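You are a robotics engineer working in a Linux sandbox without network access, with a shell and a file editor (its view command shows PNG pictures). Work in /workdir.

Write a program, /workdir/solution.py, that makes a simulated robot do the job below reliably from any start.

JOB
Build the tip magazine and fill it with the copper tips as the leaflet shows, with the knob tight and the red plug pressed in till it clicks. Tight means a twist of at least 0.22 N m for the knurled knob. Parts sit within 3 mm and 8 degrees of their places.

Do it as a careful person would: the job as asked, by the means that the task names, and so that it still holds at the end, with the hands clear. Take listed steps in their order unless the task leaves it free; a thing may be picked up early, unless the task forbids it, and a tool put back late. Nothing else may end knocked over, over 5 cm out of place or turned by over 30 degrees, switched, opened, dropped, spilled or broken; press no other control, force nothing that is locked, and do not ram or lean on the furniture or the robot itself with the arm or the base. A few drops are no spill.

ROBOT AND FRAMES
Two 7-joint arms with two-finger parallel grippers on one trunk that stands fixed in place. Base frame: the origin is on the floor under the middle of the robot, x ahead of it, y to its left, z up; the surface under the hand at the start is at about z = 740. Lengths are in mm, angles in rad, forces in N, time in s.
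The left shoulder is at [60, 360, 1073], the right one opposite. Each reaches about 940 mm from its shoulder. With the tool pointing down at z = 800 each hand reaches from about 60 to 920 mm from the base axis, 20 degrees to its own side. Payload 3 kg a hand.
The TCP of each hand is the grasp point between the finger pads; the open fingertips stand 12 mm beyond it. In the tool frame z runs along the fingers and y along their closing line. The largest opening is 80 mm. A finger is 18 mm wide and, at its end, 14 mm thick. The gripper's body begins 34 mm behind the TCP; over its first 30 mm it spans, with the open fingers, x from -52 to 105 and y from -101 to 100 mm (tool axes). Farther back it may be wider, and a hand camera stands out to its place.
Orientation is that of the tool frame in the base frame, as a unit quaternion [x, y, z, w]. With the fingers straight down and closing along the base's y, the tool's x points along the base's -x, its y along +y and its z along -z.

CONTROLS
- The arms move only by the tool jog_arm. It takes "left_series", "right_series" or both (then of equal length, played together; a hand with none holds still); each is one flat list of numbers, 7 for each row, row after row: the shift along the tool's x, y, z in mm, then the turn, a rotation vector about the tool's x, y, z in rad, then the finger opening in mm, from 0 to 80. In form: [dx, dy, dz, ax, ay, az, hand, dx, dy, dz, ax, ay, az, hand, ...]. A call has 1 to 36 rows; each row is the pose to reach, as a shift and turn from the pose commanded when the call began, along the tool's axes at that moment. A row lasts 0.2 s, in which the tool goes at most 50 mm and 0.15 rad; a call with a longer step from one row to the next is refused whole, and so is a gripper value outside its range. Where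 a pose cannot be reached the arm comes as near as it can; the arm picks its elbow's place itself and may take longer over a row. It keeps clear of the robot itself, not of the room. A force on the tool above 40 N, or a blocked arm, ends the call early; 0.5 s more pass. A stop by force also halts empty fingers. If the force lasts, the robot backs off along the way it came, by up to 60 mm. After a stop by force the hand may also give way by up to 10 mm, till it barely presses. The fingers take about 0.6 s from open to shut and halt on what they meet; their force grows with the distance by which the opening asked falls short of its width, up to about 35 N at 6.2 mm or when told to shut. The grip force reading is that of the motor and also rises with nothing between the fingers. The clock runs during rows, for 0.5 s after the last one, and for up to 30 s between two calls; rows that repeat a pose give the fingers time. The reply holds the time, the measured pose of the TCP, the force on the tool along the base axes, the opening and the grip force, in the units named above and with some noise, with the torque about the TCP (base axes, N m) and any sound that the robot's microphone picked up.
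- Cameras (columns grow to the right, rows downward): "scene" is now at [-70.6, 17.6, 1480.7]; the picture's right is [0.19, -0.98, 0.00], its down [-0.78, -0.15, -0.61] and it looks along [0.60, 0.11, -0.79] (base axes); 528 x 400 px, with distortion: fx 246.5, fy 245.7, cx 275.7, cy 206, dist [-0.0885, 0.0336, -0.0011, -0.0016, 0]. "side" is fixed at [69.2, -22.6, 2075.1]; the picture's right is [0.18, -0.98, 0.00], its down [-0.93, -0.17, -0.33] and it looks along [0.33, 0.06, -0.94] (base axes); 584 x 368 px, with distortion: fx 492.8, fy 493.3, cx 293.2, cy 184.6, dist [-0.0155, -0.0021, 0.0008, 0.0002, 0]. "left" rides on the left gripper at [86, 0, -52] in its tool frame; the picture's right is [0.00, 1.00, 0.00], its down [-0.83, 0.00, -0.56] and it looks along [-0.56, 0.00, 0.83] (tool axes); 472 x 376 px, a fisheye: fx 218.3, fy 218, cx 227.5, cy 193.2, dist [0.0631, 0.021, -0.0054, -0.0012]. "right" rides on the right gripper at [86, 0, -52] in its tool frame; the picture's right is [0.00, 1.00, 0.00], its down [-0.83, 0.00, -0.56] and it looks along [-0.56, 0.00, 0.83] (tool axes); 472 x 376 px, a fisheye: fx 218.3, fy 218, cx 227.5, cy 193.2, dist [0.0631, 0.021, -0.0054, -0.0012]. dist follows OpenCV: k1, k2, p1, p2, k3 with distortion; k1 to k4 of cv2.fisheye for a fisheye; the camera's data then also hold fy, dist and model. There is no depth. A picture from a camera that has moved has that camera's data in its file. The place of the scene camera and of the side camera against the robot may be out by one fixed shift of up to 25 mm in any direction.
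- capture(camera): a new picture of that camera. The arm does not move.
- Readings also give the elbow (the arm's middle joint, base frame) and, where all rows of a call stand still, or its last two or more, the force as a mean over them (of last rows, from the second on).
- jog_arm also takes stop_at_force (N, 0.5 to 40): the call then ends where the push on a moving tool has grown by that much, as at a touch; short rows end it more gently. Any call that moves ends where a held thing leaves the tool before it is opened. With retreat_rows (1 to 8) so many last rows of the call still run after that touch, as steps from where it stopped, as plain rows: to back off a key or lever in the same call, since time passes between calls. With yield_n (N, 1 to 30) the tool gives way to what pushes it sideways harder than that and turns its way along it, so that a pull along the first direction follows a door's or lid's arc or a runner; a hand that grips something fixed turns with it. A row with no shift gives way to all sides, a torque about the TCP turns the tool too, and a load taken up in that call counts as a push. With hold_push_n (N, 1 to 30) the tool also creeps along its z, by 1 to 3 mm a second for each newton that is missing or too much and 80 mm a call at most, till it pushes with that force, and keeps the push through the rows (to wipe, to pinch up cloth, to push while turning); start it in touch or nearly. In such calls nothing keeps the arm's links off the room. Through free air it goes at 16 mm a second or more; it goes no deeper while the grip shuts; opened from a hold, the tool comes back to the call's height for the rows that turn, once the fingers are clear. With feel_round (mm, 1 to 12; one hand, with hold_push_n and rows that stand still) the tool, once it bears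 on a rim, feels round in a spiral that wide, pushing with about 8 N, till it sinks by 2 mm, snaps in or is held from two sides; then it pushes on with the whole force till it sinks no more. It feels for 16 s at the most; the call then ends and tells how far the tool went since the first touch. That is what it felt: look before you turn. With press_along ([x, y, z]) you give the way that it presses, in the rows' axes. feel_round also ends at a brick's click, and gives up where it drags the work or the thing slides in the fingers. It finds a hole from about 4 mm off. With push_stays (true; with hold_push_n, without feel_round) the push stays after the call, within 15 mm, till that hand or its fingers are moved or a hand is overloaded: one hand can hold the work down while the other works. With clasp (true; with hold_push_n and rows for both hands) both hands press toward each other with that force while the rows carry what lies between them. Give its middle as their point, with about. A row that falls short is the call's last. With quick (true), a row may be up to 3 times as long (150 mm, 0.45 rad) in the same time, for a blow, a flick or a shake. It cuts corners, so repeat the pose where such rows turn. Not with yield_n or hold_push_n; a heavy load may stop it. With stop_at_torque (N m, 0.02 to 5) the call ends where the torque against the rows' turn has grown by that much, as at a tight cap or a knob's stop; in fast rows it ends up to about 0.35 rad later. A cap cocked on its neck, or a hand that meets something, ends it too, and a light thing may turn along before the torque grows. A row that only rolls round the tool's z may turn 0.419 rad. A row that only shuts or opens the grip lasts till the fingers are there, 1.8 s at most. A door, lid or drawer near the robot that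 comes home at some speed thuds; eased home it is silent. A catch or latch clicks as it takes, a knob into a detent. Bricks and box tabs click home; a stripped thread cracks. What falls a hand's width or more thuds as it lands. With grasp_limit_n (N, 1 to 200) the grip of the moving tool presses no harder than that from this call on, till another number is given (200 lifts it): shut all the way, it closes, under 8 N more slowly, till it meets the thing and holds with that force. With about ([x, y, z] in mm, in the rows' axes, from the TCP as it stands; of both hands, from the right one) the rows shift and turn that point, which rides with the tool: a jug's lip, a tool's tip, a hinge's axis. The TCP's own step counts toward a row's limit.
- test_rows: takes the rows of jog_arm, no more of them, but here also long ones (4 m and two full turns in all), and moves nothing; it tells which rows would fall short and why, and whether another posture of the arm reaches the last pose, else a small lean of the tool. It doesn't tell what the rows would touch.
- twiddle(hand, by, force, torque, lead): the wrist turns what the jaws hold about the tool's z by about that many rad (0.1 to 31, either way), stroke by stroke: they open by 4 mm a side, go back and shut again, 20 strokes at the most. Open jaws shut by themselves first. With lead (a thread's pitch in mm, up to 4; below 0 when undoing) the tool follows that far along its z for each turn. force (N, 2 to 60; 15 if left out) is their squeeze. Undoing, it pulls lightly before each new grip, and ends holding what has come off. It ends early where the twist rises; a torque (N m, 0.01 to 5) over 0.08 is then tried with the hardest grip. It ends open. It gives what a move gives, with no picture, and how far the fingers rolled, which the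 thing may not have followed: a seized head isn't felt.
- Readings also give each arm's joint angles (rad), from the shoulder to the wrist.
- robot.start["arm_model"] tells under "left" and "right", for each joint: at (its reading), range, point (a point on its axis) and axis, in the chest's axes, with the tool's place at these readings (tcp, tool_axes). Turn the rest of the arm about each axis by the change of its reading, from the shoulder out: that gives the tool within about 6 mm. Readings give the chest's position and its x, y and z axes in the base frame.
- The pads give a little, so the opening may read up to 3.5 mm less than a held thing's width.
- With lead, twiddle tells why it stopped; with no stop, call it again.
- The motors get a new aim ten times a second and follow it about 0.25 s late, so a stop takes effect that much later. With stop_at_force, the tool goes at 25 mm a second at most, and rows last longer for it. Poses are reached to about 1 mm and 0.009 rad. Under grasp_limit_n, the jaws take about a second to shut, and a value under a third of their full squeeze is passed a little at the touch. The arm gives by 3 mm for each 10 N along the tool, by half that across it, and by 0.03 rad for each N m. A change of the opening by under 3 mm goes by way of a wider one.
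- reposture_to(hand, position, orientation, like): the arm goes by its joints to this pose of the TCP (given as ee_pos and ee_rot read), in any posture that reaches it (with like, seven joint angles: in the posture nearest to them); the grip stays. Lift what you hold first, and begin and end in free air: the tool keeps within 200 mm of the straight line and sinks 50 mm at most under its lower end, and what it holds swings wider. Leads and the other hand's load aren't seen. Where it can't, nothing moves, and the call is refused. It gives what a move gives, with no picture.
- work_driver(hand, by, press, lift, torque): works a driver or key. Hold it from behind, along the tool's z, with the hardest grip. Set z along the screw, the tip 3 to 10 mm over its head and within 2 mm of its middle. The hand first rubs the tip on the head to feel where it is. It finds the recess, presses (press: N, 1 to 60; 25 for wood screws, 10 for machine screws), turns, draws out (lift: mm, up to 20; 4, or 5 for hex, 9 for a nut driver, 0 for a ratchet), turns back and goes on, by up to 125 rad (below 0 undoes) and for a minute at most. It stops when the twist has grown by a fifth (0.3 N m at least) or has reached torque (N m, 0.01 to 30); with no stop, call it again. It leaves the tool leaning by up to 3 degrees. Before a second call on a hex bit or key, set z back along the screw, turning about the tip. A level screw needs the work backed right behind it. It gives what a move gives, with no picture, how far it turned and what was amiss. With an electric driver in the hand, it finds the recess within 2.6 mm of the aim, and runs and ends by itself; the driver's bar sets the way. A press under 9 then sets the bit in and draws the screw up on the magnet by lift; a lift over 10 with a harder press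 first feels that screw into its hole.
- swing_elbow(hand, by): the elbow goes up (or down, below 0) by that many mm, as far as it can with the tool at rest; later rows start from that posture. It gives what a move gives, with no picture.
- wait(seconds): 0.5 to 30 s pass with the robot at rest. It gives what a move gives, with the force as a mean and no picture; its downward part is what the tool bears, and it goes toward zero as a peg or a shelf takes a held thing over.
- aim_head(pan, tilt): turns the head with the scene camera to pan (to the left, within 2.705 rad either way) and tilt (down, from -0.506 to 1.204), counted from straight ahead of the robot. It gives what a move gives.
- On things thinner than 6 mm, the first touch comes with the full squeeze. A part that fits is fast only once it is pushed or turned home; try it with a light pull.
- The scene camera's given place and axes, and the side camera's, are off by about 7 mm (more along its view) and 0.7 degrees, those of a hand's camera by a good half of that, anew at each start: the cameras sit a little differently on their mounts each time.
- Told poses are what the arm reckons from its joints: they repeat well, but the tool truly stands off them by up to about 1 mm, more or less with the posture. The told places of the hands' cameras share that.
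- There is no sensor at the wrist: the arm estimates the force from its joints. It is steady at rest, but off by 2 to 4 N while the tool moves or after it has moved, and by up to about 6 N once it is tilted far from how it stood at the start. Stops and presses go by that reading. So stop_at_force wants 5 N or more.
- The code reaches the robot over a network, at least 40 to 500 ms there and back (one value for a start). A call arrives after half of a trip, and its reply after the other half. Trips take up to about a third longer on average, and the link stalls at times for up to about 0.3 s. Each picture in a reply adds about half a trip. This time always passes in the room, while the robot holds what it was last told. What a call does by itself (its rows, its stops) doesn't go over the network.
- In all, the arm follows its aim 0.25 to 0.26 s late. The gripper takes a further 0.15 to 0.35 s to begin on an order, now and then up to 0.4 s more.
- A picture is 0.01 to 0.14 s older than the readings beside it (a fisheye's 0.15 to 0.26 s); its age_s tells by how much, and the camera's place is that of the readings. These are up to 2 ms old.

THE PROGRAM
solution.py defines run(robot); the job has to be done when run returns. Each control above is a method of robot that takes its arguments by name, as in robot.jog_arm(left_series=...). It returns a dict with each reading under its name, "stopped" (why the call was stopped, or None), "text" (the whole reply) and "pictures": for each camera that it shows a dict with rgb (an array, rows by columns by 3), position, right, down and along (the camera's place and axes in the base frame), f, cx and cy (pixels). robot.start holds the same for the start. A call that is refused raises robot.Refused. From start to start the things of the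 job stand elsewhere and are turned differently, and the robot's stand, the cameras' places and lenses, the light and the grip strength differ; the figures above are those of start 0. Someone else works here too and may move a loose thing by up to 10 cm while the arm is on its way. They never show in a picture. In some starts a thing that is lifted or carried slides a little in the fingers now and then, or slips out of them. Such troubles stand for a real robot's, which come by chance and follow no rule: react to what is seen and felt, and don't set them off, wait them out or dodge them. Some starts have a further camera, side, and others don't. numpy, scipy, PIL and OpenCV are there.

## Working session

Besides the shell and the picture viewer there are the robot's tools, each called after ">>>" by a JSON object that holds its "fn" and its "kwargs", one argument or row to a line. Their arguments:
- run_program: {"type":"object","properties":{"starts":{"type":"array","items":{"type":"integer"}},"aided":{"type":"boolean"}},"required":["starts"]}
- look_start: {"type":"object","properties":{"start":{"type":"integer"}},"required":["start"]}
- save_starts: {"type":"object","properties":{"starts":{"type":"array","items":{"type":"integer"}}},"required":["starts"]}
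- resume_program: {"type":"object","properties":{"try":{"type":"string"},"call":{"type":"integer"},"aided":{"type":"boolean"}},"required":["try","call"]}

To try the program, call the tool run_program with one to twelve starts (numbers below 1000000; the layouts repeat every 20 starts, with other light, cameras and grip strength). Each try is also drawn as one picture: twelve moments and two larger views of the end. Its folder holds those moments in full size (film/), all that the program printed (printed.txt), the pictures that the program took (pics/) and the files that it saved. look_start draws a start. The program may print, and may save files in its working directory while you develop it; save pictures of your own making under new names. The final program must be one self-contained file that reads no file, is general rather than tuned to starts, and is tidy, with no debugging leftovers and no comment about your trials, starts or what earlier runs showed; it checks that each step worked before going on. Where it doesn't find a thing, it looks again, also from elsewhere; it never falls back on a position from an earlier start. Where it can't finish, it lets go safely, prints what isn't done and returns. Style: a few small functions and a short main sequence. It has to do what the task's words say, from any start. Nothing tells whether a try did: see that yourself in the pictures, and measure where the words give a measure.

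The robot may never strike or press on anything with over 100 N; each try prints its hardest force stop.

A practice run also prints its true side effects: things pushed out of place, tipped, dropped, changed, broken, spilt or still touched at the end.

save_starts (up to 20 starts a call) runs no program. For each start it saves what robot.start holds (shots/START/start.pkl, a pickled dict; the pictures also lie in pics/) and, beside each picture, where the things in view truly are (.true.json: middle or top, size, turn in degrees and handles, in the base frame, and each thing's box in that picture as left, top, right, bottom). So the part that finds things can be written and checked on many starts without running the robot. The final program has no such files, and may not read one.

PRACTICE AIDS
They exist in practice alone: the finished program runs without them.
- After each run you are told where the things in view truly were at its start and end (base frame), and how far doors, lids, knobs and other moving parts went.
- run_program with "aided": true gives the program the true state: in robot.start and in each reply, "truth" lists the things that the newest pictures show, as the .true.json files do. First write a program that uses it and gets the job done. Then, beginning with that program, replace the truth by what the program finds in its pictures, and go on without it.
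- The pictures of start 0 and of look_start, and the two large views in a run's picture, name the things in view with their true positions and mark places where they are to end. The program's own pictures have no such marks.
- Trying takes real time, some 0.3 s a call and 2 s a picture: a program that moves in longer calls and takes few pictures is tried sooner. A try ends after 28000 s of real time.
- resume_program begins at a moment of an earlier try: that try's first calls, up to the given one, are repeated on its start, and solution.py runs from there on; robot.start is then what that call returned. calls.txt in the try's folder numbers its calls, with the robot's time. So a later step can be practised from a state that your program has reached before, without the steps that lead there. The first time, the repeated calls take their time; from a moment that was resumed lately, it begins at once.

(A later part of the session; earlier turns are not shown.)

```bash
cd /workdir && ls && cat mk.sh && wc -l src/*.py wrap.py && cat src/a_geom.py src/b_vision.py
```

```text
M0.pkl
M1.pkl
M2.pkl
ba.py
cam.py
core.py
d1.py
d2.py
d3.py
dev.py
dims.py
ev.py
exp1.py
exp2.py
exp3.py
exp4.py
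exp5.py
lib0.py
mk.sh
mont.py
pics
runs
shots
solution.py
src
start0
t_dims.py
t_dome.py
t_find.py
t_plan.py
truth.py
v
wrap.py
cd /workdir; python3 -c "import dev" && cat core.py wrap.py > solution.py
  267 src/a_geom.py
  187 src/b_vision.py
  150 src/c_find.py
   87 src/d_hand.py
  157 src/e_bench.py
  142 src/f_plan.py
  188 src/g_work.py
   60 wrap.py
 1238 total
"""Builds the tip magazine: bush, drum, four large and four small tips, cover, knob, plug.

Poses are 4 x 4 matrices in the base frame, in mm. A part's frame lies in the middle of its
underside with z along its axis; the plate's frame lies at the foot of the spindle with x toward
the guide post. Everything is measured by fitting outlines to the hand cameras' pictures.
"""
from dataclasses import dataclass
from functools import cached_property
from itertools import product

import cv2
import numpy as np
from numpy.linalg import inv, norm
from scipy import fft, ndimage
from scipy.spatial import KDTree
from scipy.spatial.transform import Rotation

TABLE = 740.0
DEG = np.pi / 180


class Trouble(Exception):
    """A step did not work."""


# ---------------------------------------------------------------- poses

def shift(x=0.0, y=0.0, z=0.0):
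    pose = np.eye(4)
    pose[:3, 3] = x, y, z
    return pose


def turn(x=0.0, y=0.0, z=0.0):
    pose = np.eye(4)
    pose[:3, :3] = cv2.Rodrigues(np.array([x, y, z], float))[0]
    return pose


def apply(pose, points):
    return np.asarray(points) @ pose[:3, :3].T + pose[:3, 3]


def nudged(pose, by, frame=None):
    """The pose shifted by by[:3] and turned by by[3:6]: in a frame, or about itself in base axes."""
    frame = shift(*pose[:3, 3]) if frame is None else frame
    return frame @ shift(*by[:3]) @ turn(*by[3:6]) @ inv(frame) @ pose


def rotvec(pose):
    return Rotation.from_matrix(pose[:3, :3]).as_rotvec()


def wrap(angle, period=2 * np.pi):
    return (angle + period / 2) % period - period / 2


def bearing(vector):
    return np.arctan2(vector[1], vector[0])


def tilt(pose):
    return np.arccos(np.clip(pose[2, 2], -1, 1))


def apart(a, b):
    """The level distance between two poses."""
    return norm(a[:2, 3] - b[:2, 3])


def tool_pose(point, yaw=0.0, lean=0.0):
    """Fingers down at point, the camera looking along yaw; lean tips the hand away from it."""
    return shift(*point) @ turn(z=yaw) @ turn(y=np.pi + lean)


# ---------------------------------------------------------------- shapes

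def circle(x, y, z, radius, count):
    """Points on a level circle and the tangents there."""
    a = (np.arange(count) + 0.5) * 2 * np.pi / count
    c, s, zero = np.cos(a), np.sin(a), np.zeros(count)
    return np.c_[x + radius * c, y + radius * s, zero + z], np.c_[-s, c, zero]


def segment(start, end, count):
    """Points on a straight edge and the tangents there."""
    way = np.subtract(end, start, dtype=float)
    points = start + np.linspace(0.08, 0.92, count)[:, None] * way
    return points, np.tile(way / norm(way), (count, 1))


def dome(radius, rounding, eye):
    """Points on the outline that a tube's rounded lower end shows to an eye, and the tangents there."""
    centres, tangents = circle(0, 0, rounding, radius - rounding, 20)
    normals = np.cross(tangents, eye - centres)
    normals *= -np.sign(normals[:, 2:] + 1e-9) / norm(normals, axis=1, keepdims=True)
    tangents = np.cross(normals, eye - centres) / norm(eye)
    outer = (normals * centres)[:, :2].sum(1) > 0
    return (centres + rounding * normals)[outer], tangents[outer]


@dataclass(eq=False)
class Shape:
    """Upright tubes (x, y, outer radius, bore radius, bottom, top) and straight edges."""
    name: str
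    colour: str
    tubes: list
    lines: tuple = ()
    grip_z: float = 0.0        # height of the TCP when the first tube is gripped from above
    entry: float = 0.0         # how far above its seat it begins to go on or in
    rests: tuple = ((0, 0),)   # the (yaw, tilt), in degrees, in which it may lie on the table
    domed: bool = False        # whether the first tube is rounded off below, down to z = 0

    @property
    def width(self):
        return 2 * self.tubes[0][2]

    @property
    def radius(self):
        return max(tube[2] for tube in self.tubes)

    @property
    def height(self):
        return max(tube[5] for tube in self.tubes)

    def outline(self, eye):
        """Points and tangents of the edges that an eye at this place can see."""
        curves = [segment(a, b, 24) for a, b in self.lines]
        for x, y, outer, bore, bottom, top in self.tubes:
            count = 20 if outer < 30 else 70
            for z in (top, bottom) if top - bottom > 3 else (top if eye[2] > top else bottom,):
                curves.append(dome(outer, z, eye) if self.domed and z == bottom else circle(x, y, z, outer, count))
            if bore and eye[2] > top:
                curves.append(circle(x, y, top, bore, count))
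            if top - bottom > 8:
                toward = eye[:2] - (x, y)
                for side in (-1, 1):
                    a = bearing(toward) + side * np.arccos(outer / max(outer, norm(toward)))
                    at = x + outer * np.cos(a), y + outer * np.sin(a)
                    curves.append(segment((*at, bottom), (*at, top), 7))
        points, tangents = (np.vstack(c) for c in zip(*curves))
        seen = ~self.hides(points, eye)
        return points[seen], tangents[seen]

    def hides(self, points, eye, margin=-0.25):
        """Which points lie behind the tubes for this eye."""
        x, y, outer, _, bottom, top = np.array(self.tubes, float).T[:, :, None]
        way = eye - points + 1e-9
        ends = (np.stack([bottom - margin, top + margin]) - points[:, 2]) / way[:, 2]
        enter, leave = np.clip(np.sort(ends, axis=0), 0, 1)
        dx, dy = points[:, 0] - x, points[:, 1] - y
        t = np.clip(-(dx * way[:, 0] + dy * way[:, 1]) / (way[:, :2] ** 2).sum(1), enter, leave)
        inside = np.hypot(dx + t * way[:, 0], dy + t * way[:, 1]) < outer + margin
        return (inside & (leave > enter) & (top > bottom)).any(0)

    @cached_property
    def pieces(self):
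        """Points all over each tube, and over the face between the first two straight edges."""
        pieces = []
        for x, y, outer, _, bottom, top in self.tubes:
            rings = [(z, outer) for z in np.linspace(top, bottom, 2 + int((top - bottom) / 10))]
            rings += [(0.3 * bottom, outer - 0.3 * bottom), (0, outer - bottom)] * self.domed
            pieces.append(np.vstack([circle(x, y, z, r, int(8 + 2 * r))[0] for z, r in rings]))
        if self.lines:
            pieces.append(np.vstack(np.linspace(*(np.linspace(a, b, 36) for a, b in self.lines[:2]), 36)))
        return pieces

    @cached_property
    def cloud(self):
        return np.vstack(self.pieces)


def pocket(index):
    """The seat of a tip in the drum; even ones are large."""
    return turn(z=index * np.pi / 4) @ shift(43, 0, 6)


def rectangle(x0, x1, half_width, z0, z1):
    a, b, c, d = ((x, y, z) for x, z in ((x0, z0), (x1, z1)) for y in (-half_width, half_width))
    return (a, b), (c, d), (a, c), (b, d)


def turned(step, tilted=0, within=360):
    return tuple((yaw, tilted) for yaw in range(0, within, step))


PLATE_TOP = 14.0
EITHER_END = ((0, 0), (0, 180))
PLATE = Shape('base plate', None,
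              [(0, 0, 4.9, 0, 0, 51), (0, 0, 4, 0, 51, 64.5), (76, 0, 6.7, 0, 0, 36.5),
               (76, 0, 3.8, 0, 36.5, 46), (-16.5, -16.5, 3.9, 0, 0, 7.5)]
              + [(x, y, 6.3, 0, 1.5, 1.5) for x, y in product((-61, 81), (-76, 76))],
              rectangle(-72.7, 92.7, 87.7, 0.4, 0.4))
RACK = Shape('rack', None,
             [(x, y, 9.5 + x / 21, 0, 18, 18) for x, y in product((-21, 21), (-63, -21, 21, 63))],
             rectangle(-41, 41, 84, 18, 18))
LEAFLET = Shape('leaflet', 'white', [], rectangle(0, 190, 210, 0, 265))
BUSH = Shape('bronze bush', 'bronze', [(0, 0, 8.85, 5.3, 0.5, 36)],
             grip_z=35, entry=64, rests=((0, 0),) + turned(30, 90, 180))
DRUM = Shape('drum', 'blue',
             [(0, 0, 15, 9.5, 6, 32), (0, 0, 57.8, 0, 0, 6)]
             + [(*pocket(i)[:2, 3], 12.8, 10.3, 6, 19.8) for i in (0, 2, 4, 6)]
             + [(*pocket(i)[:2, 3], 10.8, 8.3, 6, 19.8) for i in (1, 3, 5, 7)]
             + [(x, y, 4.3, 0, 6, 6) for x, y in product((-16.6, 16.6), repeat=2)],
             grip_z=33.5, entry=64, rests=turned(10, within=90))
LARGE = Shape('large tip', 'copper', [(0, 0, 9.8, 7.2, 7.9, 27.3)],
              grip_z=28, entry=14, rests=EITHER_END + turned(30, 90), domed=True)
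SMALL = Shape('small tip', 'copper', [(0, 0, 7.8, 5.6, 7, 25.3)],
              grip_z=28, entry=14, rests=EITHER_END + turned(30, 90), domed=True)
COVER = Shape('cover', 'amber',
              [(0, 0, 13.8, 6, 4, 16), (0, 0, 60, 0, 1, 4), (-43, 0, 11.8, 0, 4, 4),
               (76, 0, 4.4, 0, 4, 4)],
              (((44, -38.8, 4), (80.5, -10, 4)), ((44, 38.8, 4), (80.5, 10, 4))),
              grip_z=18, entry=28, rests=turned(12))
KNOB = Shape('knob', None, [(0, 0, 17, 4.3, 6, 19), (0, 0, 10.5, 0, 0.5, 6)],
             grip_z=17, entry=13, rests=EITHER_END + turned(30, 90))
PLUG = Shape('red plug', 'red',
             [(0, 0, 7.9, 0, 8.5, 20.6), (0, 0, 15, 0, 5, 6.8), (0, 0, 12.2, 0, 0.5, 5)],
             grip_z=22, entry=5, rests=EITHER_END + turned(30, 117))


@dataclass(eq=False)
class Thing:
    shape: Shape
    pose: np.ndarray
    quality: float = 0.0

    @property
    def cloud(self):
        return apply(self.pose, self.shape.cloud)

    @property
    def middle(self):
        return apply(self.pose, (0, 0, self.shape.height / 2))

    @property
    def foot(self):
        """The point under its middle, at the height of its lowest point."""
        return np.r_[self.middle[:2], min(self.cloud[:, 2].min(), self.pose[2, 3])]

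    @property
    def upright(self):
        return tilt(self.pose) < 30 * DEG

    @property
    def lying(self):
        return 30 * DEG <= tilt(self.pose) < 150 * DEG

    @property
    def least_quality(self):
        """The quality from which on it counts as seen."""
        return 0.3 if self.shape.colour else 0.52


def hand_boxes(opening):
    """The hand as boxes (low corner, high corner) in the tool frame, fingers and body first."""
    boxes = []
    for side in (-1, 1):
        for half, inner, outer, back, front in ((9, 0, 14, -9, 12), (10, 0, 20, -20, -9),
                                                (10.5, 8, 26, -34, -20)):
            ys = sorted(side * (opening / 2 + y) for y in (inner, outer))
            boxes.append([(-half, ys[0], back), (half, ys[1], front)])
    return np.array(boxes + [[(-22, -102, -100), (22, 102, -34)], [(-53, -20, -90), (0, 20, -45)],
                             [(0, -17, -100), (98, 17, -44)], [(0, -17, -100), (110, 17, -52)],
                             [(-60, -85, -220), (60, 85, -112)]])


# ---------------------------------------------------------------- pictures

# How far a fit may shift (x, y, z) and turn (about x, y, z) what it fits.
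SLIDING = np.array([20, 20, 0.02, 1e-5, 1e-5, 0.3])
LEVEL = np.array([5, 5, 0.7, 1e-5, 1e-5, 0.1])
ANYHOW = np.array([10, 10, 6, 0.2, 0.2, 0.3])
IN_FINGERS = np.array([1, 0.7, 2, 0.02, 0.1, 0.04])
MOUNT_PLAY = np.array([5, 5, 5, 0.01, 0.01, 0.01])
# Least and greatest hue, saturation and brightness, with the table taken as a grey of brightness 1.
COLOURS = {'red': ((-18, 0.35, 0.15), (10, 1, 9)), 'copper': ((10, 0.3, 0.12), (29, 1, 9)),
           'amber': ((29, 0.25, 0.4), (40, 0.56, 9)), 'bronze': ((34, 0.52, 0.12), (58, 1, 9)),
           'blue': ((200, 0.35, 0.12), (240, 1, 9)), 'white': ((-60, 0, 1.45), (300, 0.25, 9))}


def sample(image, pixels, interpolation=cv2.INTER_LINEAR):
    return cv2.remap(image, pixels.astype(np.float32), None, interpolation)


class View:
    """A picture of a hand's fisheye camera, with where it was taken from."""

    def __init__(self, picture, tool, opening, mount):
        self.lens, self.tool, self.opening, self.mount = picture, tool, opening, mount
        self.image = cv2.GaussianBlur(np.asarray(picture['rgb'], np.float32), (0, 0), 0.7)
        self.told = np.eye(4)
        self.told[:3] = np.transpose([picture[k] for k in ('right', 'down', 'along', 'position')])

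    @property
    def pose(self):
        return self.told @ shift(*self.mount[:3]) @ turn(*self.mount[3:])

    @property
    def eye(self):
        return self.pose[:3, 3]

    @cached_property
    def hsv(self):
        middle = self.image[20:250:3, 60:410:3].reshape(-1, 3) + 1
        grey = np.median(middle / middle.mean(1, keepdims=True), 0) * np.median(middle.mean(1))
        hsv = cv2.cvtColor(self.image / grey, cv2.COLOR_RGB2HSV)
        hsv[..., 0] = (hsv[..., 0] + 60) % 360 - 60
        return hsv

    @cached_property
    def masks(self):
        return {colour: cv2.inRange(self.hsv, *np.array(limits, float)) // 255
                for colour, limits in COLOURS.items()}

    def pixels(self, points):
        x, y, z = np.moveaxis(apply(inv(self.pose), points), -1, 0)
        off_axis = np.hypot(x, y) + 1e-9
        angle = np.minimum(np.arctan2(off_axis, z), 1.5)
        scale = angle * np.polyval([*self.lens['dist'][3::-1], 1], angle ** 2) / off_axis
        return np.stack([self.lens['f'] * x * scale + self.lens['cx'] - 0.5,
                         self.lens['fy'] * y * scale + self.lens['cy'] - 0.5], -1)

    def frames(self, pixels):
        """Which pixels lie well inside the picture and its image circle."""
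        rows, columns = self.image.shape[:2]
        u, v = pixels[..., 0], pixels[..., 1]
        lit = np.hypot(u - self.lens['cx'], v - self.lens['cy']) < 1.12 * self.lens['f']
        return lit & (u > 3) & (u < columns - 4) & (v > 3) & (v < rows - 4)

    def sees(self, points, others=()):
        """Which points are in the picture and hidden neither by the hand nor by the others."""
        eye, local = apply(inv(self.tool), self.eye), apply(inv(self.tool), points)
        ends = (hand_boxes(self.opening)[:7, :, None] - local) / (eye - local + 1e-9)
        behind_hand = np.maximum(ends.min(1).max(2), 0.03) < np.minimum(ends.max(1).min(2), 1)
        seen = self.frames(self.pixels(points)) & ~behind_hand.any(0)
        for other in others:
            back = inv(other.pose)
            seen &= ~other.shape.hides(apply(back, points), apply(back, self.eye), 0.8)
        return seen

    @cached_property
    def open_sight(self):
        """1 where the picture shows the room, 0 on the hand and outside the image circle."""
        sight = self.frames(np.indices(self.image.shape[1::-1]).T).astype(np.uint8, order='C')
        for low, high in hand_boxes(self.opening)[:7]:
            cuts = np.linspace(low[1] - 1, high[1] + 1, 2 + int((high[1] - low[1]) / 20))
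            for ys in zip(cuts, cuts[1:]):
                box = list(product((low[0] - 1, high[0] + 1), ys, (low[2] - 1, high[2] + 1)))
                cv2.fillConvexPoly(sight, self.hull(apply(self.tool, box)), 0, shift=3)
        return sight

    def hull(self, points):
        return cv2.convexHull(np.round(self.pixels(points) * 8).astype(np.int32))

    def silhouette(self, thing):
        body = np.zeros_like(self.open_sight)
        for piece in thing.shape.pieces:
            cv2.fillConvexPoly(body, self.hull(apply(thing.pose, piece)), 1, shift=3)
        return body

    def patch(self, colour, others=()):
        """The pixels of a colour, less those that the others of that colour account for."""
        patch = self.masks[colour] & self.open_sight
        for other in others:
            if other.shape.colour == colour and self.frames(self.pixels(other.middle)):
                patch &= 1 - cv2.dilate(self.silhouette(other), None)
        return patch

    def overlap(self, thing, patch):
        """How well the thing's silhouette agrees with the patch near it, from 0 to 1."""
        body = self.silhouette(thing)
        patch = patch & cv2.dilate(body, np.ones((13, 13)))
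        return np.count_nonzero(body & patch) / (np.count_nonzero(body & self.open_sight | patch) + 1)

    def edges(self, thing, span, others=()):
        """For each visible outline point: itself, the nearest edge's pixel, normal and weight."""
        points, tangents = thing.shape.outline(apply(inv(thing.pose), self.eye))
        seen = self.sees(apply(thing.pose, points), others)
        points, tangents = points[seen], tangents[seen]
        if not len(points):
            return points, np.zeros((0, 2)), np.zeros((0, 2)), np.zeros(0)
        at = self.pixels(apply(thing.pose, points))
        along = self.pixels(apply(thing.pose, points + 0.1 * tangents)) - at
        normals = along[:, ::-1] * (-1, 1) / (norm(along, axis=1, keepdims=True) + 1e-12)
        steps = np.arange(-span - 0.75, span + 0.76, 0.25)
        colours = sample(self.image, at[:, None] + steps[:, None] * normals[:, None], cv2.INTER_CUBIC)
        slope = norm(colours[:, 4:] - colours[:, :-4], axis=2)
        before, here, after = slope[:, :-2], slope[:, 1:-1], slope[:, 2:]
        offsets = steps[3:-3] + 0.125 * (before - after) / np.minimum(before - 2 * here + after, -1e-3)
        contrast = np.maximum(here - 2, 0) / (colours[:, 3:-3].mean(2) + 25)
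        contrast *= (here > before) & (here >= after)
        best = np.arange(len(at)), (contrast * np.exp(-(steps[3:-3] / span) ** 2)).argmax(1)
        offset = np.clip(offsets[best], -span, span)
        return points, at + offset[:, None] * normals, normals, np.minimum(contrast[best] / 0.1, 1)


def misfits(thing, views, matches):
    """How many pixels each outline point lies off its edge."""
    return np.concatenate([((view.pixels(apply(thing.pose, points)) - at) * normals).sum(1)
                           for view, (points, at, normals, _) in zip(views, matches)])


def settle(thing, views, adjust, slack, spans, others=()):
    """Finds the values for adjust() that lay the outline on the edges; returns each point's support."""
    values = np.zeros(len(slack))

    def errors(trial):
        adjust(trial)
        return misfits(thing, views, matches)

    for span in spans:
        matches = [view.edges(thing, span, others) for view in views]
        strength = np.concatenate([match[3] for match in matches])
        error = errors(values)
        slopes = np.transpose([(errors(values + step) - error) / 1e-3
                               for step in np.diag(slack) * 1e-3])
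        step = np.zeros(len(slack))
        for _ in range(4):
            weighted = slopes.T * strength / (1 + (3 * (error + slopes @ step) / span) ** 2)
            step = -np.linalg.solve(weighted @ slopes + np.eye(len(slack)),
                                    weighted @ error + values / slack)
        values += step * slack
        error = errors(values)
    return strength * np.exp(-error ** 2)


def share(support):
    """How much of an outline was found, from 0 to 1."""
    return support.sum() / max(len(support), 20)


def fit(thing, views, slack, spans=(5, 3, 2, 2), others=(), frame=None):
    """Moves the thing, within about slack, to where the views show it."""
    start = thing.pose

    def adjust(values):
        thing.pose = nudged(start, values, frame)

    return settle(thing, views, adjust, slack, spans, others)


def fit_mount(plate, views):
    """Fits the plate and, with it, how the camera of these views sits on its hand."""
    start, mount = plate.pose, views[0].mount
    before = mount.copy()

    def adjust(values):
        plate.pose = nudged(start, values)
        mount[:] = before + values[6:]

    return settle(plate, views, adjust, np.r_[SLIDING, MOUNT_PLAY], (12, 9, 6, 4, 3, 2, 2))
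```

```bash
cd /workdir && cat src/c_find.py src/d_hand.py
```

```text
# ---------------------------------------------------------------- finding things

WORKSPACE = (220, 1100, -560, 640)
CELL = 2.0


def grid(area, height):
    """Points above the table, over an area given as (x from, x to, y from, y to)."""
    x, y = np.mgrid[area[0]:area[1]:CELL, area[2]:area[3]:CELL]
    return np.stack([x, y, np.full_like(x, TABLE + height)], -1)


def around(point, reach):
    return point[0] - reach, point[0] + reach, point[1] - reach, point[1] + reach


def blur(chart, sigma):
    return ndimage.gaussian_filter(chart, sigma / CELL)


def peaks(chart, least, spacing):
    """The cells where a chart has a local top over least, highest first."""
    tops = chart >= ndimage.maximum_filter(chart, int(spacing / CELL) * 2 + 1)
    cells = []
    for cell in sorted(np.argwhere(tops & (chart > least)), key=lambda c: -chart[tuple(c)]):
        if all(norm(cell - other) > spacing / CELL for other in cells):
            cells.append(tuple(cell))
    return cells


def chart_of(views, points, read):
    """The mean of read(view, pixels) on a grid, the nearer views counting more."""
    total, weights = 0, 1e-3
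    for view in views:
        pixels = view.pixels(points)
        weight = sample(view.open_sight, pixels) * (250 / norm(points - view.eye, axis=2)) ** 3
        total, weights = total + weight * read(view, pixels), weights + weight
    return total / weights


def colour_chart(views, points, colour, others=()):
    return chart_of(views, points, lambda view, pixels: sample(view.patch(colour, others), pixels))


def edge_directions(view, pixels):
    """Edges as complex numbers: twice the normal's angle, with a length that nears 1 when clear."""
    light = np.log(sample(view.image[..., 0], pixels) + 20)
    slope = ndimage.sobel(light, 0) + 1j * ndimage.sobel(light, 1)
    return slope ** 2 / (abs(slope) ** 2 + 0.1)


def match_template(chart, points, template, values, yaws, spin):
    """Where a template of valued points agrees best with a chart, as poses, best first."""
    spectrum, found = fft.fft2(chart.astype(np.complex64)), []
    for yaw in yaws:
        kernel = np.zeros(chart.shape, np.complex64)
        cells = np.round(apply(turn(z=yaw), template)[:, :2] / CELL).astype(int)
        np.add.at(kernel, tuple((cells % chart.shape).T), values * np.exp(1j * spin * yaw))
        votes = fft.ifft2(spectrum * fft.fft2(kernel).conj()).real
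        for cell in peaks(votes, 0.5 * votes.max(), 20)[:12]:
            found.append((votes[cell], shift(*points[cell][:2], TABLE) @ turn(z=yaw)))
    return [pose for _, pose in sorted(found, key=lambda pair: -pair[0])]


def match_face(shape, views, area, face, lift=0.0, yaws=(0,)):
    """Likely poses of an upright shape, by the edges of its face at that height."""
    points = grid(area, face + lift)
    template, tangents = shape.outline(np.array([0, 0, 1e4]))
    level = (abs(template[:, 2] - face) < 1) & (tangents[:, 2] == 0)
    values = -(tangents[level, 0] + 1j * tangents[level, 1]) ** 2
    chart = blur(chart_of(views, points, edge_directions), 1.2)
    return [shift(z=lift) @ pose for pose in match_template(chart, points, template[level], values, yaws, 2)]


def nearest_views(views, point, count=3, others=()):
    corners = point + np.array([(0, 0, 0), (12, 0, 0), (-12, 0, 0), (0, 12, 0), (0, -12, 0)])
    showing = [view for view in views if view.sees(corners, others).sum() > 3]
    return sorted(showing, key=lambda view: norm(view.eye - point))[:count]


def find_fixture(shape, views, face, lift=0.0):
    """The base plate or the rack, or None."""
    found = [(0.5, None)]
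    for pose in match_face(shape, views, WORKSPACE, face, lift, np.arange(-90, 90, 2) * DEG)[:6]:
        near = nearest_views(views, pose[:3, 3])
        middle = np.mean(shape.lines, (0, 1))
        for flip in (np.eye(4), shift(2 * middle[0]) @ turn(z=np.pi)) if near else ():
            thing = Thing(shape, pose @ flip)
            found.append((share(fit(thing, near, SLIDING + (0, 0, 6, 0, 0, 0))), thing))
    return max(found, key=lambda pair: pair[0])[1]


def find_leaflet(views):
    """The leaflet, by the long white edge on which it stands."""
    points = grid(WORKSPACE, 4)
    template = np.array(list(product(range(-15, 16, 3), range(-240, 241, 3), [0])))
    values = np.where((template[:, 0] > 0) & (abs(template[:, 1]) < 210), 1.0, -0.6)
    chart = colour_chart(views, points, 'white')
    return Thing(LEAFLET, match_template(chart, points, template, values, np.arange(-50, 50, 2) * DEG, 0)[0])


def resting(shape, point, yaw, tilted):
    """A part that rests on a level surface with its middle over a point of it."""
    pose = turn(z=yaw) @ turn(y=tilted) @ shift(z=-shape.height / 2)
    lowest = apply(pose, shape.cloud)[:, 2].min() if tilted else pose[2, 3]
    return Thing(shape, shift(*point) @ shift(z=-lowest) @ pose)


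def guesses_at(shape, point):
    """Every way in which a part that looks like this shape may rest on a point."""
    return [resting(like, point, yaw * DEG, tilted * DEG)
            for like in ((LARGE, SMALL) if shape.domed else (shape,)) for yaw, tilted in like.rests]


def identify(guesses, views, others=(), slack=SLIDING):
    """Fits the guesses to the views and returns the one that they bear out best."""
    colour = guesses[0].shape.colour
    patches = [(view, view.patch(colour, others)) for view in views if colour]

    def weigh(thing, spans):
        support = fit(thing, views, slack, spans, others)
        overlap = np.mean([view.overlap(thing, patch) for view, patch in patches] or 1)
        thing.quality = share(support) * overlap
        return (support * overlap - 0.7 * thing.least_quality).sum()

    best = max(sorted(guesses, key=lambda thing: -weigh(thing, (6, 3)))[:4],
               key=lambda thing: weigh(thing, (3, 2, 2)))
    if best.shape is BUSH and tilt(best.pose) > 120 * DEG:
        best.pose = best.pose @ shift(z=BUSH.height) @ turn(y=np.pi)
    return best


def find_parts(shape, views, area, others, floor=0.0):
    """What looks like this shape and rests about floor above the table, the clearest first."""
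    if shape.colour:
        points = grid(area, floor + 0.4 * shape.height)
        disc = cv2.getStructuringElement(cv2.MORPH_ELLIPSE, (round(shape.radius / CELL) * 2 + 1,) * 2)
        chart = cv2.filter2D(colour_chart(views, points, shape.colour, others), -1, disc / disc.sum())
        places = [points[cell] for cell in peaks(blur(chart, 3), 0.25, 1.3 * shape.radius)[:20]]
    else:
        places = [pose[:3, 3] + (0, 0, 8) for pose in match_face(shape, views, area, shape.height, floor)]
    found = []
    for place in places:
        close = [other for other in others if norm(other.middle - place) < 130]
        if near := nearest_views(views, place + (0, 0, 8), others=close):
            guesses = guesses_at(shape, (*place[:2], TABLE + floor))
            found.append(identify(guesses, near, close, ANYHOW if floor else SLIDING))
    return sorted(found, key=lambda thing: -thing.quality)


# ---------------------------------------------------------------- hands

REACH = 785.0   # from the shoulder, with the fingers down
ARM_PLAY = np.array([0.7, 0.7, 0.7, 0.006, 0.006, 0.006])


class Hand:
    """One arm with its gripper and camera."""

    def __init__(self, robot, side):
        self.robot, self.side, self.reply = robot, side, robot.start
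        self.sign = 1 if side == 'left' else -1
        self.shoulder = np.add(robot.start['chest position'], robot.start['arm_model'][side]['point'][0])
        self.aim, self.opening = self.pose, 80.0
        self.mount = np.zeros(6)
        self.held = None   # the part in the fingers, with its pose in the tool frame
        self.heard = ''

    def read(self, name):
        return np.array(self.reply[f'{self.side}_{name}'], float)

    @property
    def pose(self):
        return shift(*self.read('ee_pos')) @ turn(*Rotation.from_quat(self.read('ee_rot')).as_rotvec())

    def outward(self, pose):
        return bearing(pose[:3, 3] - self.shoulder)

    def coordinates(self, pose):
        """Place, yaw, lean and roll, with the yaw counted within the wrist's range."""
        yaw, lean, roll = Rotation.from_matrix((pose @ turn(y=-np.pi))[:3, :3]).as_euler('ZYX')
        middle = self.outward(pose) - self.sign * np.pi / 4
        return np.r_[pose[:3, 3], middle + wrap(yaw - middle), lean, roll]

    def twist(self, pose):
        """How far the wrist is turned at this pose: 1 at the most, which is less for a leaning hand."""
        yaw, lean, roll = (self.coordinates(pose)[3:] - (self.outward(pose), 0, 0)) / DEG
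        return max(abs(yaw + self.sign * 45) / 145, abs(wrap(yaw, 180)) / 25 * (abs(lean) > 15), abs(roll) / 15)

    def strain(self, pose):
        """How near the arm is to its limits at this pose: under 1 it reaches it with the elbow up."""
        x, y, z = apply(inv(pose), self.shoulder)
        to_shoulder = np.hypot(x, y) - 88, z + 207
        stretch = norm(to_shoulder)
        bend = np.arccos(min(1, (stretch ** 2 + 393 ** 2 - 327 ** 2) / (2 * 393 * stretch))) - bearing(to_shoulder)
        return max(abs(stretch - 475) / 235, bend / (105 * DEG), self.twist(pose))

    def do(self, control, aim=None, **arguments):
        """Calls a control that should end at aim; returns whether it ran to its end."""
        self.reply = getattr(self.robot, control)(**arguments)
        whole = not self.reply['stopped'] and 'out of reach' not in self.reply['text']
        self.aim = self.pose
        self.heard += str(self.reply.get('heard', ''))
        if self.held and self.read('grip_width') < 5:
            self.held = None
            raise Trouble('a part slipped out of the fingers')
        if whole and aim is not None:
            lag = np.r_[(aim - self.pose)[:3, 3], rotvec(aim @ inv(self.pose))]
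            self.aim = nudged(self.pose, 0.85 * np.clip(lag, -ARM_PLAY, ARM_PLAY))
        return whole

    def path(self, start, goals, step):
        """The rows' poses from the start through the goals."""
        path = [self.coordinates(start)]
        for goal in goals:
            way = self.coordinates(goal) - path[-1]
            count = int(max(norm(way[:3]) / step, np.abs(way[3:]).sum() / 0.14)) + 1
            path += [path[-1] + way * (k + 1) / count for k in range(count)]
        return [shift(*c[:3]) @ turn(z=c[3]) @ turn(y=c[4]) @ turn(x=c[5]) @ turn(y=np.pi) for c in path[1:]]

    def move(self, *goals, opening=None, step=45.0, rest=0, **options):
        """Goes through the goals by step mm a row, then rests; returns whether nothing stopped it."""
        self.opening = self.opening if opening is None else float(opening)
        path = self.path(self.aim, goals, step)
        path += (path[-1:] or [self.aim]) * rest
        for first in range(0, len(path), 36):
            piece = path[first:first + 36]
            rows = [[*row[:3, 3], *rotvec(row), self.opening] for row in inv(self.aim) @ piece]
            if not self.do('jog_arm', piece[-1], **{f'{self.side}_series': np.ravel(rows).tolist()}, **options):
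                return False
        return True

    def look(self):
        picture = self.robot.capture(camera=self.side)['pictures'][self.side]
        return View(picture, self.pose, float(self.read('grip_width')), self.mount)
```

```bash
cd /workdir && cat src/e_bench.py src/f_plan.py
```

```text
# ---------------------------------------------------------------- the bench

ORDER = [BUSH, DRUM] + [LARGE] * 4 + [SMALL] * 4 + [COVER, KNOB, PLUG]


class Bench:
    """The two hands and all that is known to be on the bench."""

    def __init__(self, robot):
        self.hands = [Hand(robot, 'left'), Hand(robot, 'right')]
        self.fixed, self.built, self.loose = [], [], []

    def hands_by_nearness(self, point):
        return sorted(self.hands, key=lambda hand: norm(point - hand.shoulder))

    def things(self, but=None):
        return [thing for thing in self.fixed + self.built + self.loose if thing is not but]

    def the(self, shape):
        return next(thing for thing in self.things() if thing.shape is shape)

    def near(self, thing):
        return [other for other in self.things(thing) if other.shape.tubes and apart(other.pose, thing.pose) < 130]

    def cloud(self, but=None):
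        return np.vstack([thing.cloud for thing in self.things(but)])

    def missing(self, shape):
        return ORDER.count(shape) - sum(thing.shape is shape for thing in self.things())


def clearance(pose, boxes, points):
    """How far the boxes, given in the frame of the pose, stay from the points."""
    local = apply(inv(pose), points[norm(points - apply(pose, (0, 0, -70)), axis=1) < 190])[:, None]
    return np.maximum(boxes[:, 0] - local, local - boxes[:, 1]).max(2).min(initial=99)


def headroom(pose):
    """How far the lowest corner of the hand is above the table."""
    return (hand_boxes(20) * pose[2, :3]).min(1).sum(1).min() + pose[2, 3] - TABLE


def raised(pose, height):
    """The pose, at least this high above the table."""
    return shift(z=max(0, TABLE + height - pose[2, 3])) @ pose


def park(hand):
    home = tool_pose((400, hand.sign * 540, TABLE + 260))
    if apart(hand.aim, home) > 20:
        hand.move(raised(hand.aim, 200), home)


def travel(bench, hand, goal, opening=None):
    """Goes up, across just above everything and down to the goal, with the other hand out of the way."""
    park(next(other for other in bench.hands if other is not hand))
    points, boxes = bench.cloud(), hand_boxes(hand.read('grip_width'))
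    if hand.held:
        boxes = np.vstack([boxes, [[hand.held.cloud.min(0), hand.held.cloud.max(0)]]])
    for height in range(70, 340, 15):
        up, over = raised(hand.aim, height), raised(goal, height)
        if all(clearance(pose, boxes, points) > 18 for pose in hand.path(up, [over], 20)):
            break
    if not hand.move(up, up, over, over, goal, opening=opening, step=22 if hand.held else 45, rest=2):
        raise Trouble('the hand was stopped on its way')


def is_room_for(bench, thing):
    """Whether a part can be where it seems to be: on the bench, before the leaflet, in no other thing."""
    x, y, _ = apply(inv(bench.the(LEAFLET).pose), thing.middle)
    if x > 0 and abs(y) < 210 + x / 2 or thing.foot[2] < TABLE - 4:
        return False
    if thing.foot[2] > TABLE + 4:
        return all(norm(other.middle - thing.middle) > 13 for other in bench.near(thing)
                   if {other.shape, thing.shape} != {BUSH, DRUM})
    return norm(bench.cloud()[:, :2] - thing.middle[:2], axis=1).min() > 5 and all(
        norm(other.middle - thing.middle) > other.shape.radius for other in bench.near(thing))


def take_stock(bench, views, floors=(0,)):
    """Looks for the missing parts at these heights; returns whether all are accounted for."""
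    x, y = bench.the(PLATE).pose[:2, 3]
    for shapes in ((DRUM,), (COVER,), (BUSH,), (LARGE, SMALL), (PLUG,), (KNOB,)):
        others, found = [thing for thing in bench.things() if thing.shape.tubes], []
        for floor in floors if any(map(bench.missing, shapes)) else ():
            found += find_parts(shapes[0], views, (x - 350, x + 370, y - 620, y + 620), others, floor)
        for thing in sorted(found, key=lambda thing: -thing.quality):
            if thing.quality > thing.least_quality and bench.missing(thing.shape) and is_room_for(bench, thing):
                bench.loose.append(thing)
                note('found', thing)
    note('stock', floors, [s.name for s in set(ORDER) if bench.missing(s)])
    return not any(map(bench.missing, ORDER))


def look_over(bench, round_number):
    """Pictures of the whole bench from high up; each round takes them from other places."""
    x, y, yaw, lean = ((520, 230, 0, 20), (430, 240, -80, 0), (620, 260, 40, 0), (600, 230, -150, 0))[round_number]
    views = []
    for hand in sorted(bench.hands, key=lambda hand: hand.sign * hand.aim[1, 3]):
        goal = tool_pose((x, 50 + hand.sign * y, TABLE + 270), hand.sign * yaw * DEG, lean * DEG)
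        hand.move(raised(hand.aim, 270), goal, opening=80, rest=2)
        views.append(hand.look())
    return views


def look_around(bench, hand, point, turns=((20, 170), (-80, 170), (-175, 200))):
    """Pictures of a point from several sides, each given as a yaw and a height above the table."""
    way, views = point - hand.shoulder, []
    x, y, _ = hand.shoulder + way * min(1, (REACH - 10) / norm(way[:2]))
    for yaw, height in turns:
        travel(bench, hand, tool_pose((x, y, TABLE + height), bearing(way) + hand.sign * yaw * DEG), 80)
        views.append(hand.look())
    return views


def search(bench, *points):
    """Looks for the missing parts near the points, then on top of things, then everywhere."""
    views = []
    for point in points:
        views += look_around(bench, bench.hands_by_nearness(point)[0], point)
        if take_stock(bench, views) or take_stock(bench, views, (8, 18, 34, 54, 72)):
            return
    for round_number in range(4):
        views += look_over(bench, round_number)
        if take_stock(bench, views):
            return


def calibrate(bench, hand):
    """Finds how the camera sits on the hand from pictures of the plate, and returns them."""
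    plate = bench.the(PLATE)
    views = look_around(bench, hand, plate.pose[:3, 3], ((75, 175), (-5, 135), (-85, 175), (-165, 135), (-165, 215)))
    if share(fit_mount(plate, views)) < 0.5:
        raise Trouble(f'the {hand.side} camera does not show the base plate clearly')
    return views


def survey(bench):
    """Finds the base plate, the things that stand in the way and the loose parts."""
    views = []
    for round_number in range(4):
        views += look_over(bench, round_number)
        plate = find_fixture(PLATE, views[-1:], 0, PLATE_TOP) or find_fixture(PLATE, views[-2:-1], 0, PLATE_TOP)
        if plate:
            break
    else:
        raise Trouble('the base plate was not found')
    plate.pose[2, 3] = TABLE + PLATE_TOP
    bench.fixed = [plate, find_leaflet(views)]
    for hand in bench.hands:
        travel(bench, hand, tool_pose((700, plate.pose[1, 3] + hand.sign * 280, TABLE + 220), 0, 5 * DEG))
        views += [hand.look()] + calibrate(bench, hand)
    bench.fixed = list(filter(None, (plate, find_leaflet(views), find_fixture(RACK, views, RACK.height))))
    if not take_stock(bench, views):
        search(bench)


# ---------------------------------------------------------------- planning

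GAP = 8.0                         # how much wider than a part the fingers open to take it
FLIP = -30 * DEG, 56 * DEG        # the hand's lean before and after it turns a part over


@dataclass
class Move:
    """A hand takes a part at the grasp and puts it at the goal: on a base, or on the table."""
    hand: Hand
    part: Thing
    grasp: np.ndarray
    goal: np.ndarray
    base: Thing = None


def seats(bench, shape):
    """The thing on which a part of this shape goes, and the poses that it may take there."""
    if shape.domed:
        base, places = bench.the(DRUM), [pocket(i) for i in range(shape is SMALL, 8, 2)]
    elif shape is PLUG:
        base, places = bench.the(COVER), [shift(-43, 0, -1)]
    else:
        base, places = bench.the(PLATE), [shift(z={COVER: 36, KNOB: 52}.get(shape, 0))]
    taken = [thing.pose for thing in bench.built if thing.shape is shape]
    return base, [base.pose @ place @ turn(z=yaw * DEG) for place in places
                  if all(apart(base.pose @ place, pose) > 10 for pose in taken)
                  for yaw in range(0, 360, {DRUM: 90, COVER: 360}.get(shape, 10))]


def free_spots(bench, part, points):
    """Places on the table with room for the part, the roomiest and nearest first."""
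    spots = apply(bench.the(PLATE).pose, list(product(range(-260, 101, 30), range(-450, 451, 30), [-PLATE_TOP])))
    room = KDTree(points[:, :2]).query(spots[:, :2])[0]
    order = np.argsort(0.15 * norm(spots - part.middle, axis=1) - np.minimum(room, 120))
    return spots[order[room[order] > part.shape.radius + 35]]


def width_at(part, grasp):
    """How wide the part is between the fingers."""
    return part.shape.width if part.upright else np.ptp(apply(inv(grasp), part.cloud)[:, 1])


def grasps(part, lean):
    """The tool poses of this lean at which the part can be gripped."""
    shape, axis = part.shape, bearing(-part.pose[:, 2])
    yaws = np.arange(0, 360, 10) * DEG
    fingertips = apply(part.pose, (0, 0, shape.grip_z - 12)) if part.upright else part.middle - (0, 0, 7)
    fingertips[2] = max(fingertips[2], part.foot[2] + 2.5)
    point, behind = fingertips + (0, 0, 12 * np.cos(lean) + 9 * abs(np.sin(lean))), -4 * (lean > 0)
    if lean == FLIP[0]:
        yaws, behind = ([axis], shape.height / 2 - 2) if part.lying else (yaws, 5)
    elif part.lying:
        yaws = [axis + (quarter + off) * DEG for quarter in range(0, 360, 90) for off in (0, -18, 18)]
    return [tool_pose(point - apply(turn(z=yaw), (behind, 0, 0)), yaw, lean) for yaw in yaws]


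def ease(hand, pose, opening, points):
    """How good a pose is for the hand, by the room around it; under 0 it is not possible."""
    if hand.strain(pose) > 1 or hand.strain(raised(pose, 130)) > 1:
        return -1
    return (min(clearance(pose, hand_boxes(opening), points), 6) - 0.5) * (1.5 - hand.twist(pose) ** 2)


def easy_grasps(hand, part, lean, points):
    """The possible grasps of this lean, the easiest first."""
    def score(grasp):
        width = width_at(part, grasp)
        return ease(hand, grasp, width + GAP, points) / width ** 3

    scored = sorted(((score(grasp), grasp) for grasp in grasps(part, lean)), key=lambda pair: -pair[0])
    return [grasp for value, grasp in scored if value > 0]


def put_on(spot, held, yaw, lean):
    """The tool's pose when it sets a held part, given in the tool frame, down on a spot."""
    pose = tool_pose(spot, yaw, lean)
    return shift(z=max(TABLE - Thing(held.shape, pose @ held.pose).foot[2], 2.5 - headroom(pose))) @ pose


def seat_move(bench, hand, part, points):
    """Puts an upright part into a seat."""
    base, goals = seats(bench, part.shape)
    goals = [goal for goal in goals if part.upright and norm((goal[:3, 3] - hand.shoulder)[:2]) < REACH]
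    for grasp in easy_grasps(hand, part, 0, points) if goals else ():
        scores = [ease(hand, goal @ inv(part.pose) @ grasp, part.shape.width + 5, points) for goal in goals]
        if max(scores) > 0:
            nearness = [norm(goal[:3, 3] - hand.shoulder) ** -2 for goal in goals]
            return Move(hand, part, grasp, goals[np.argmax(np.multiply(scores, nearness))], base)
    return None


def flip_move(bench, hand, part, points):
    """Turns a part by a right angle: from upside down onto its side, or from there onto its foot."""
    for grasp in () if part.upright else easy_grasps(hand, part, FLIP[0], points)[:1]:
        held = Thing(part.shape, inv(grasp) @ part.pose)
        for spot in free_spots(bench, part, points):
            pose = put_on(spot, held, bearing(spot - hand.shoulder), FLIP[1])
            if ease(hand, pose, 60, points) > 7:
                return Move(hand, part, grasp, pose @ held.pose)
    return None


def shift_move(bench, hand, part, points):
    """Takes a part to a spot from which one of the hands can go on; the hand leans to fetch it from afar."""
    for lean in (0, -20 * DEG, 46 * DEG):
        if options := easy_grasps(hand, part, lean, points):
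            break
    for grasp in options[:4]:
        held = Thing(part.shape, inv(grasp) @ part.pose)
        for spot, taker in product(free_spots(bench, part, points), bench.hands):
            yaw = hand.coordinates(grasp)[3] + bearing(spot - hand.shoulder) - hand.outward(grasp)
            if part.lying and not lean:
                yaw = hand.coordinates(grasp)[3] + bearing(spot - taker.shoulder) - bearing(-part.pose[:, 2])
            pose = put_on(spot, held, yaw, lean)
            moved = Thing(part.shape, pose @ held.pose)
            if ease(hand, pose, 60, points) > 2.5 and is_handy(bench, taker, moved, points, lean):
                return Move(hand, part, grasp, moved.pose)
    return None


def is_handy(bench, hand, part, points, fetched):
    """Whether the hand can go on with a part there, also if it comes to lie a little off."""
    distance = norm((part.middle - hand.shoulder)[:2])
    if part.upright:
        return distance < REACH - 40 and seat_move(bench, hand, part, points)
    return 545 < distance < 700 and (fetched or flip_move(bench, hand, part, points))


def plan(bench, parts):
    """The next move toward getting one of the parts into its seat; any that lies on another thing goes first."""
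    def urgency(part):
        return part.foot[2] < TABLE + 4, not part.upright, min(norm(part.middle - hand.shoulder) for hand in bench.hands)

    for part in sorted(parts, key=urgency):
        for kind, hand in product((seat_move, flip_move, shift_move), bench.hands_by_nearness(part.middle)):
            if move := kind(bench, hand, part, bench.cloud(but=part)):
                note('plan', kind.__name__, hand.side, part, '->', move.goal[:3, 3])
                return move
    return None
```

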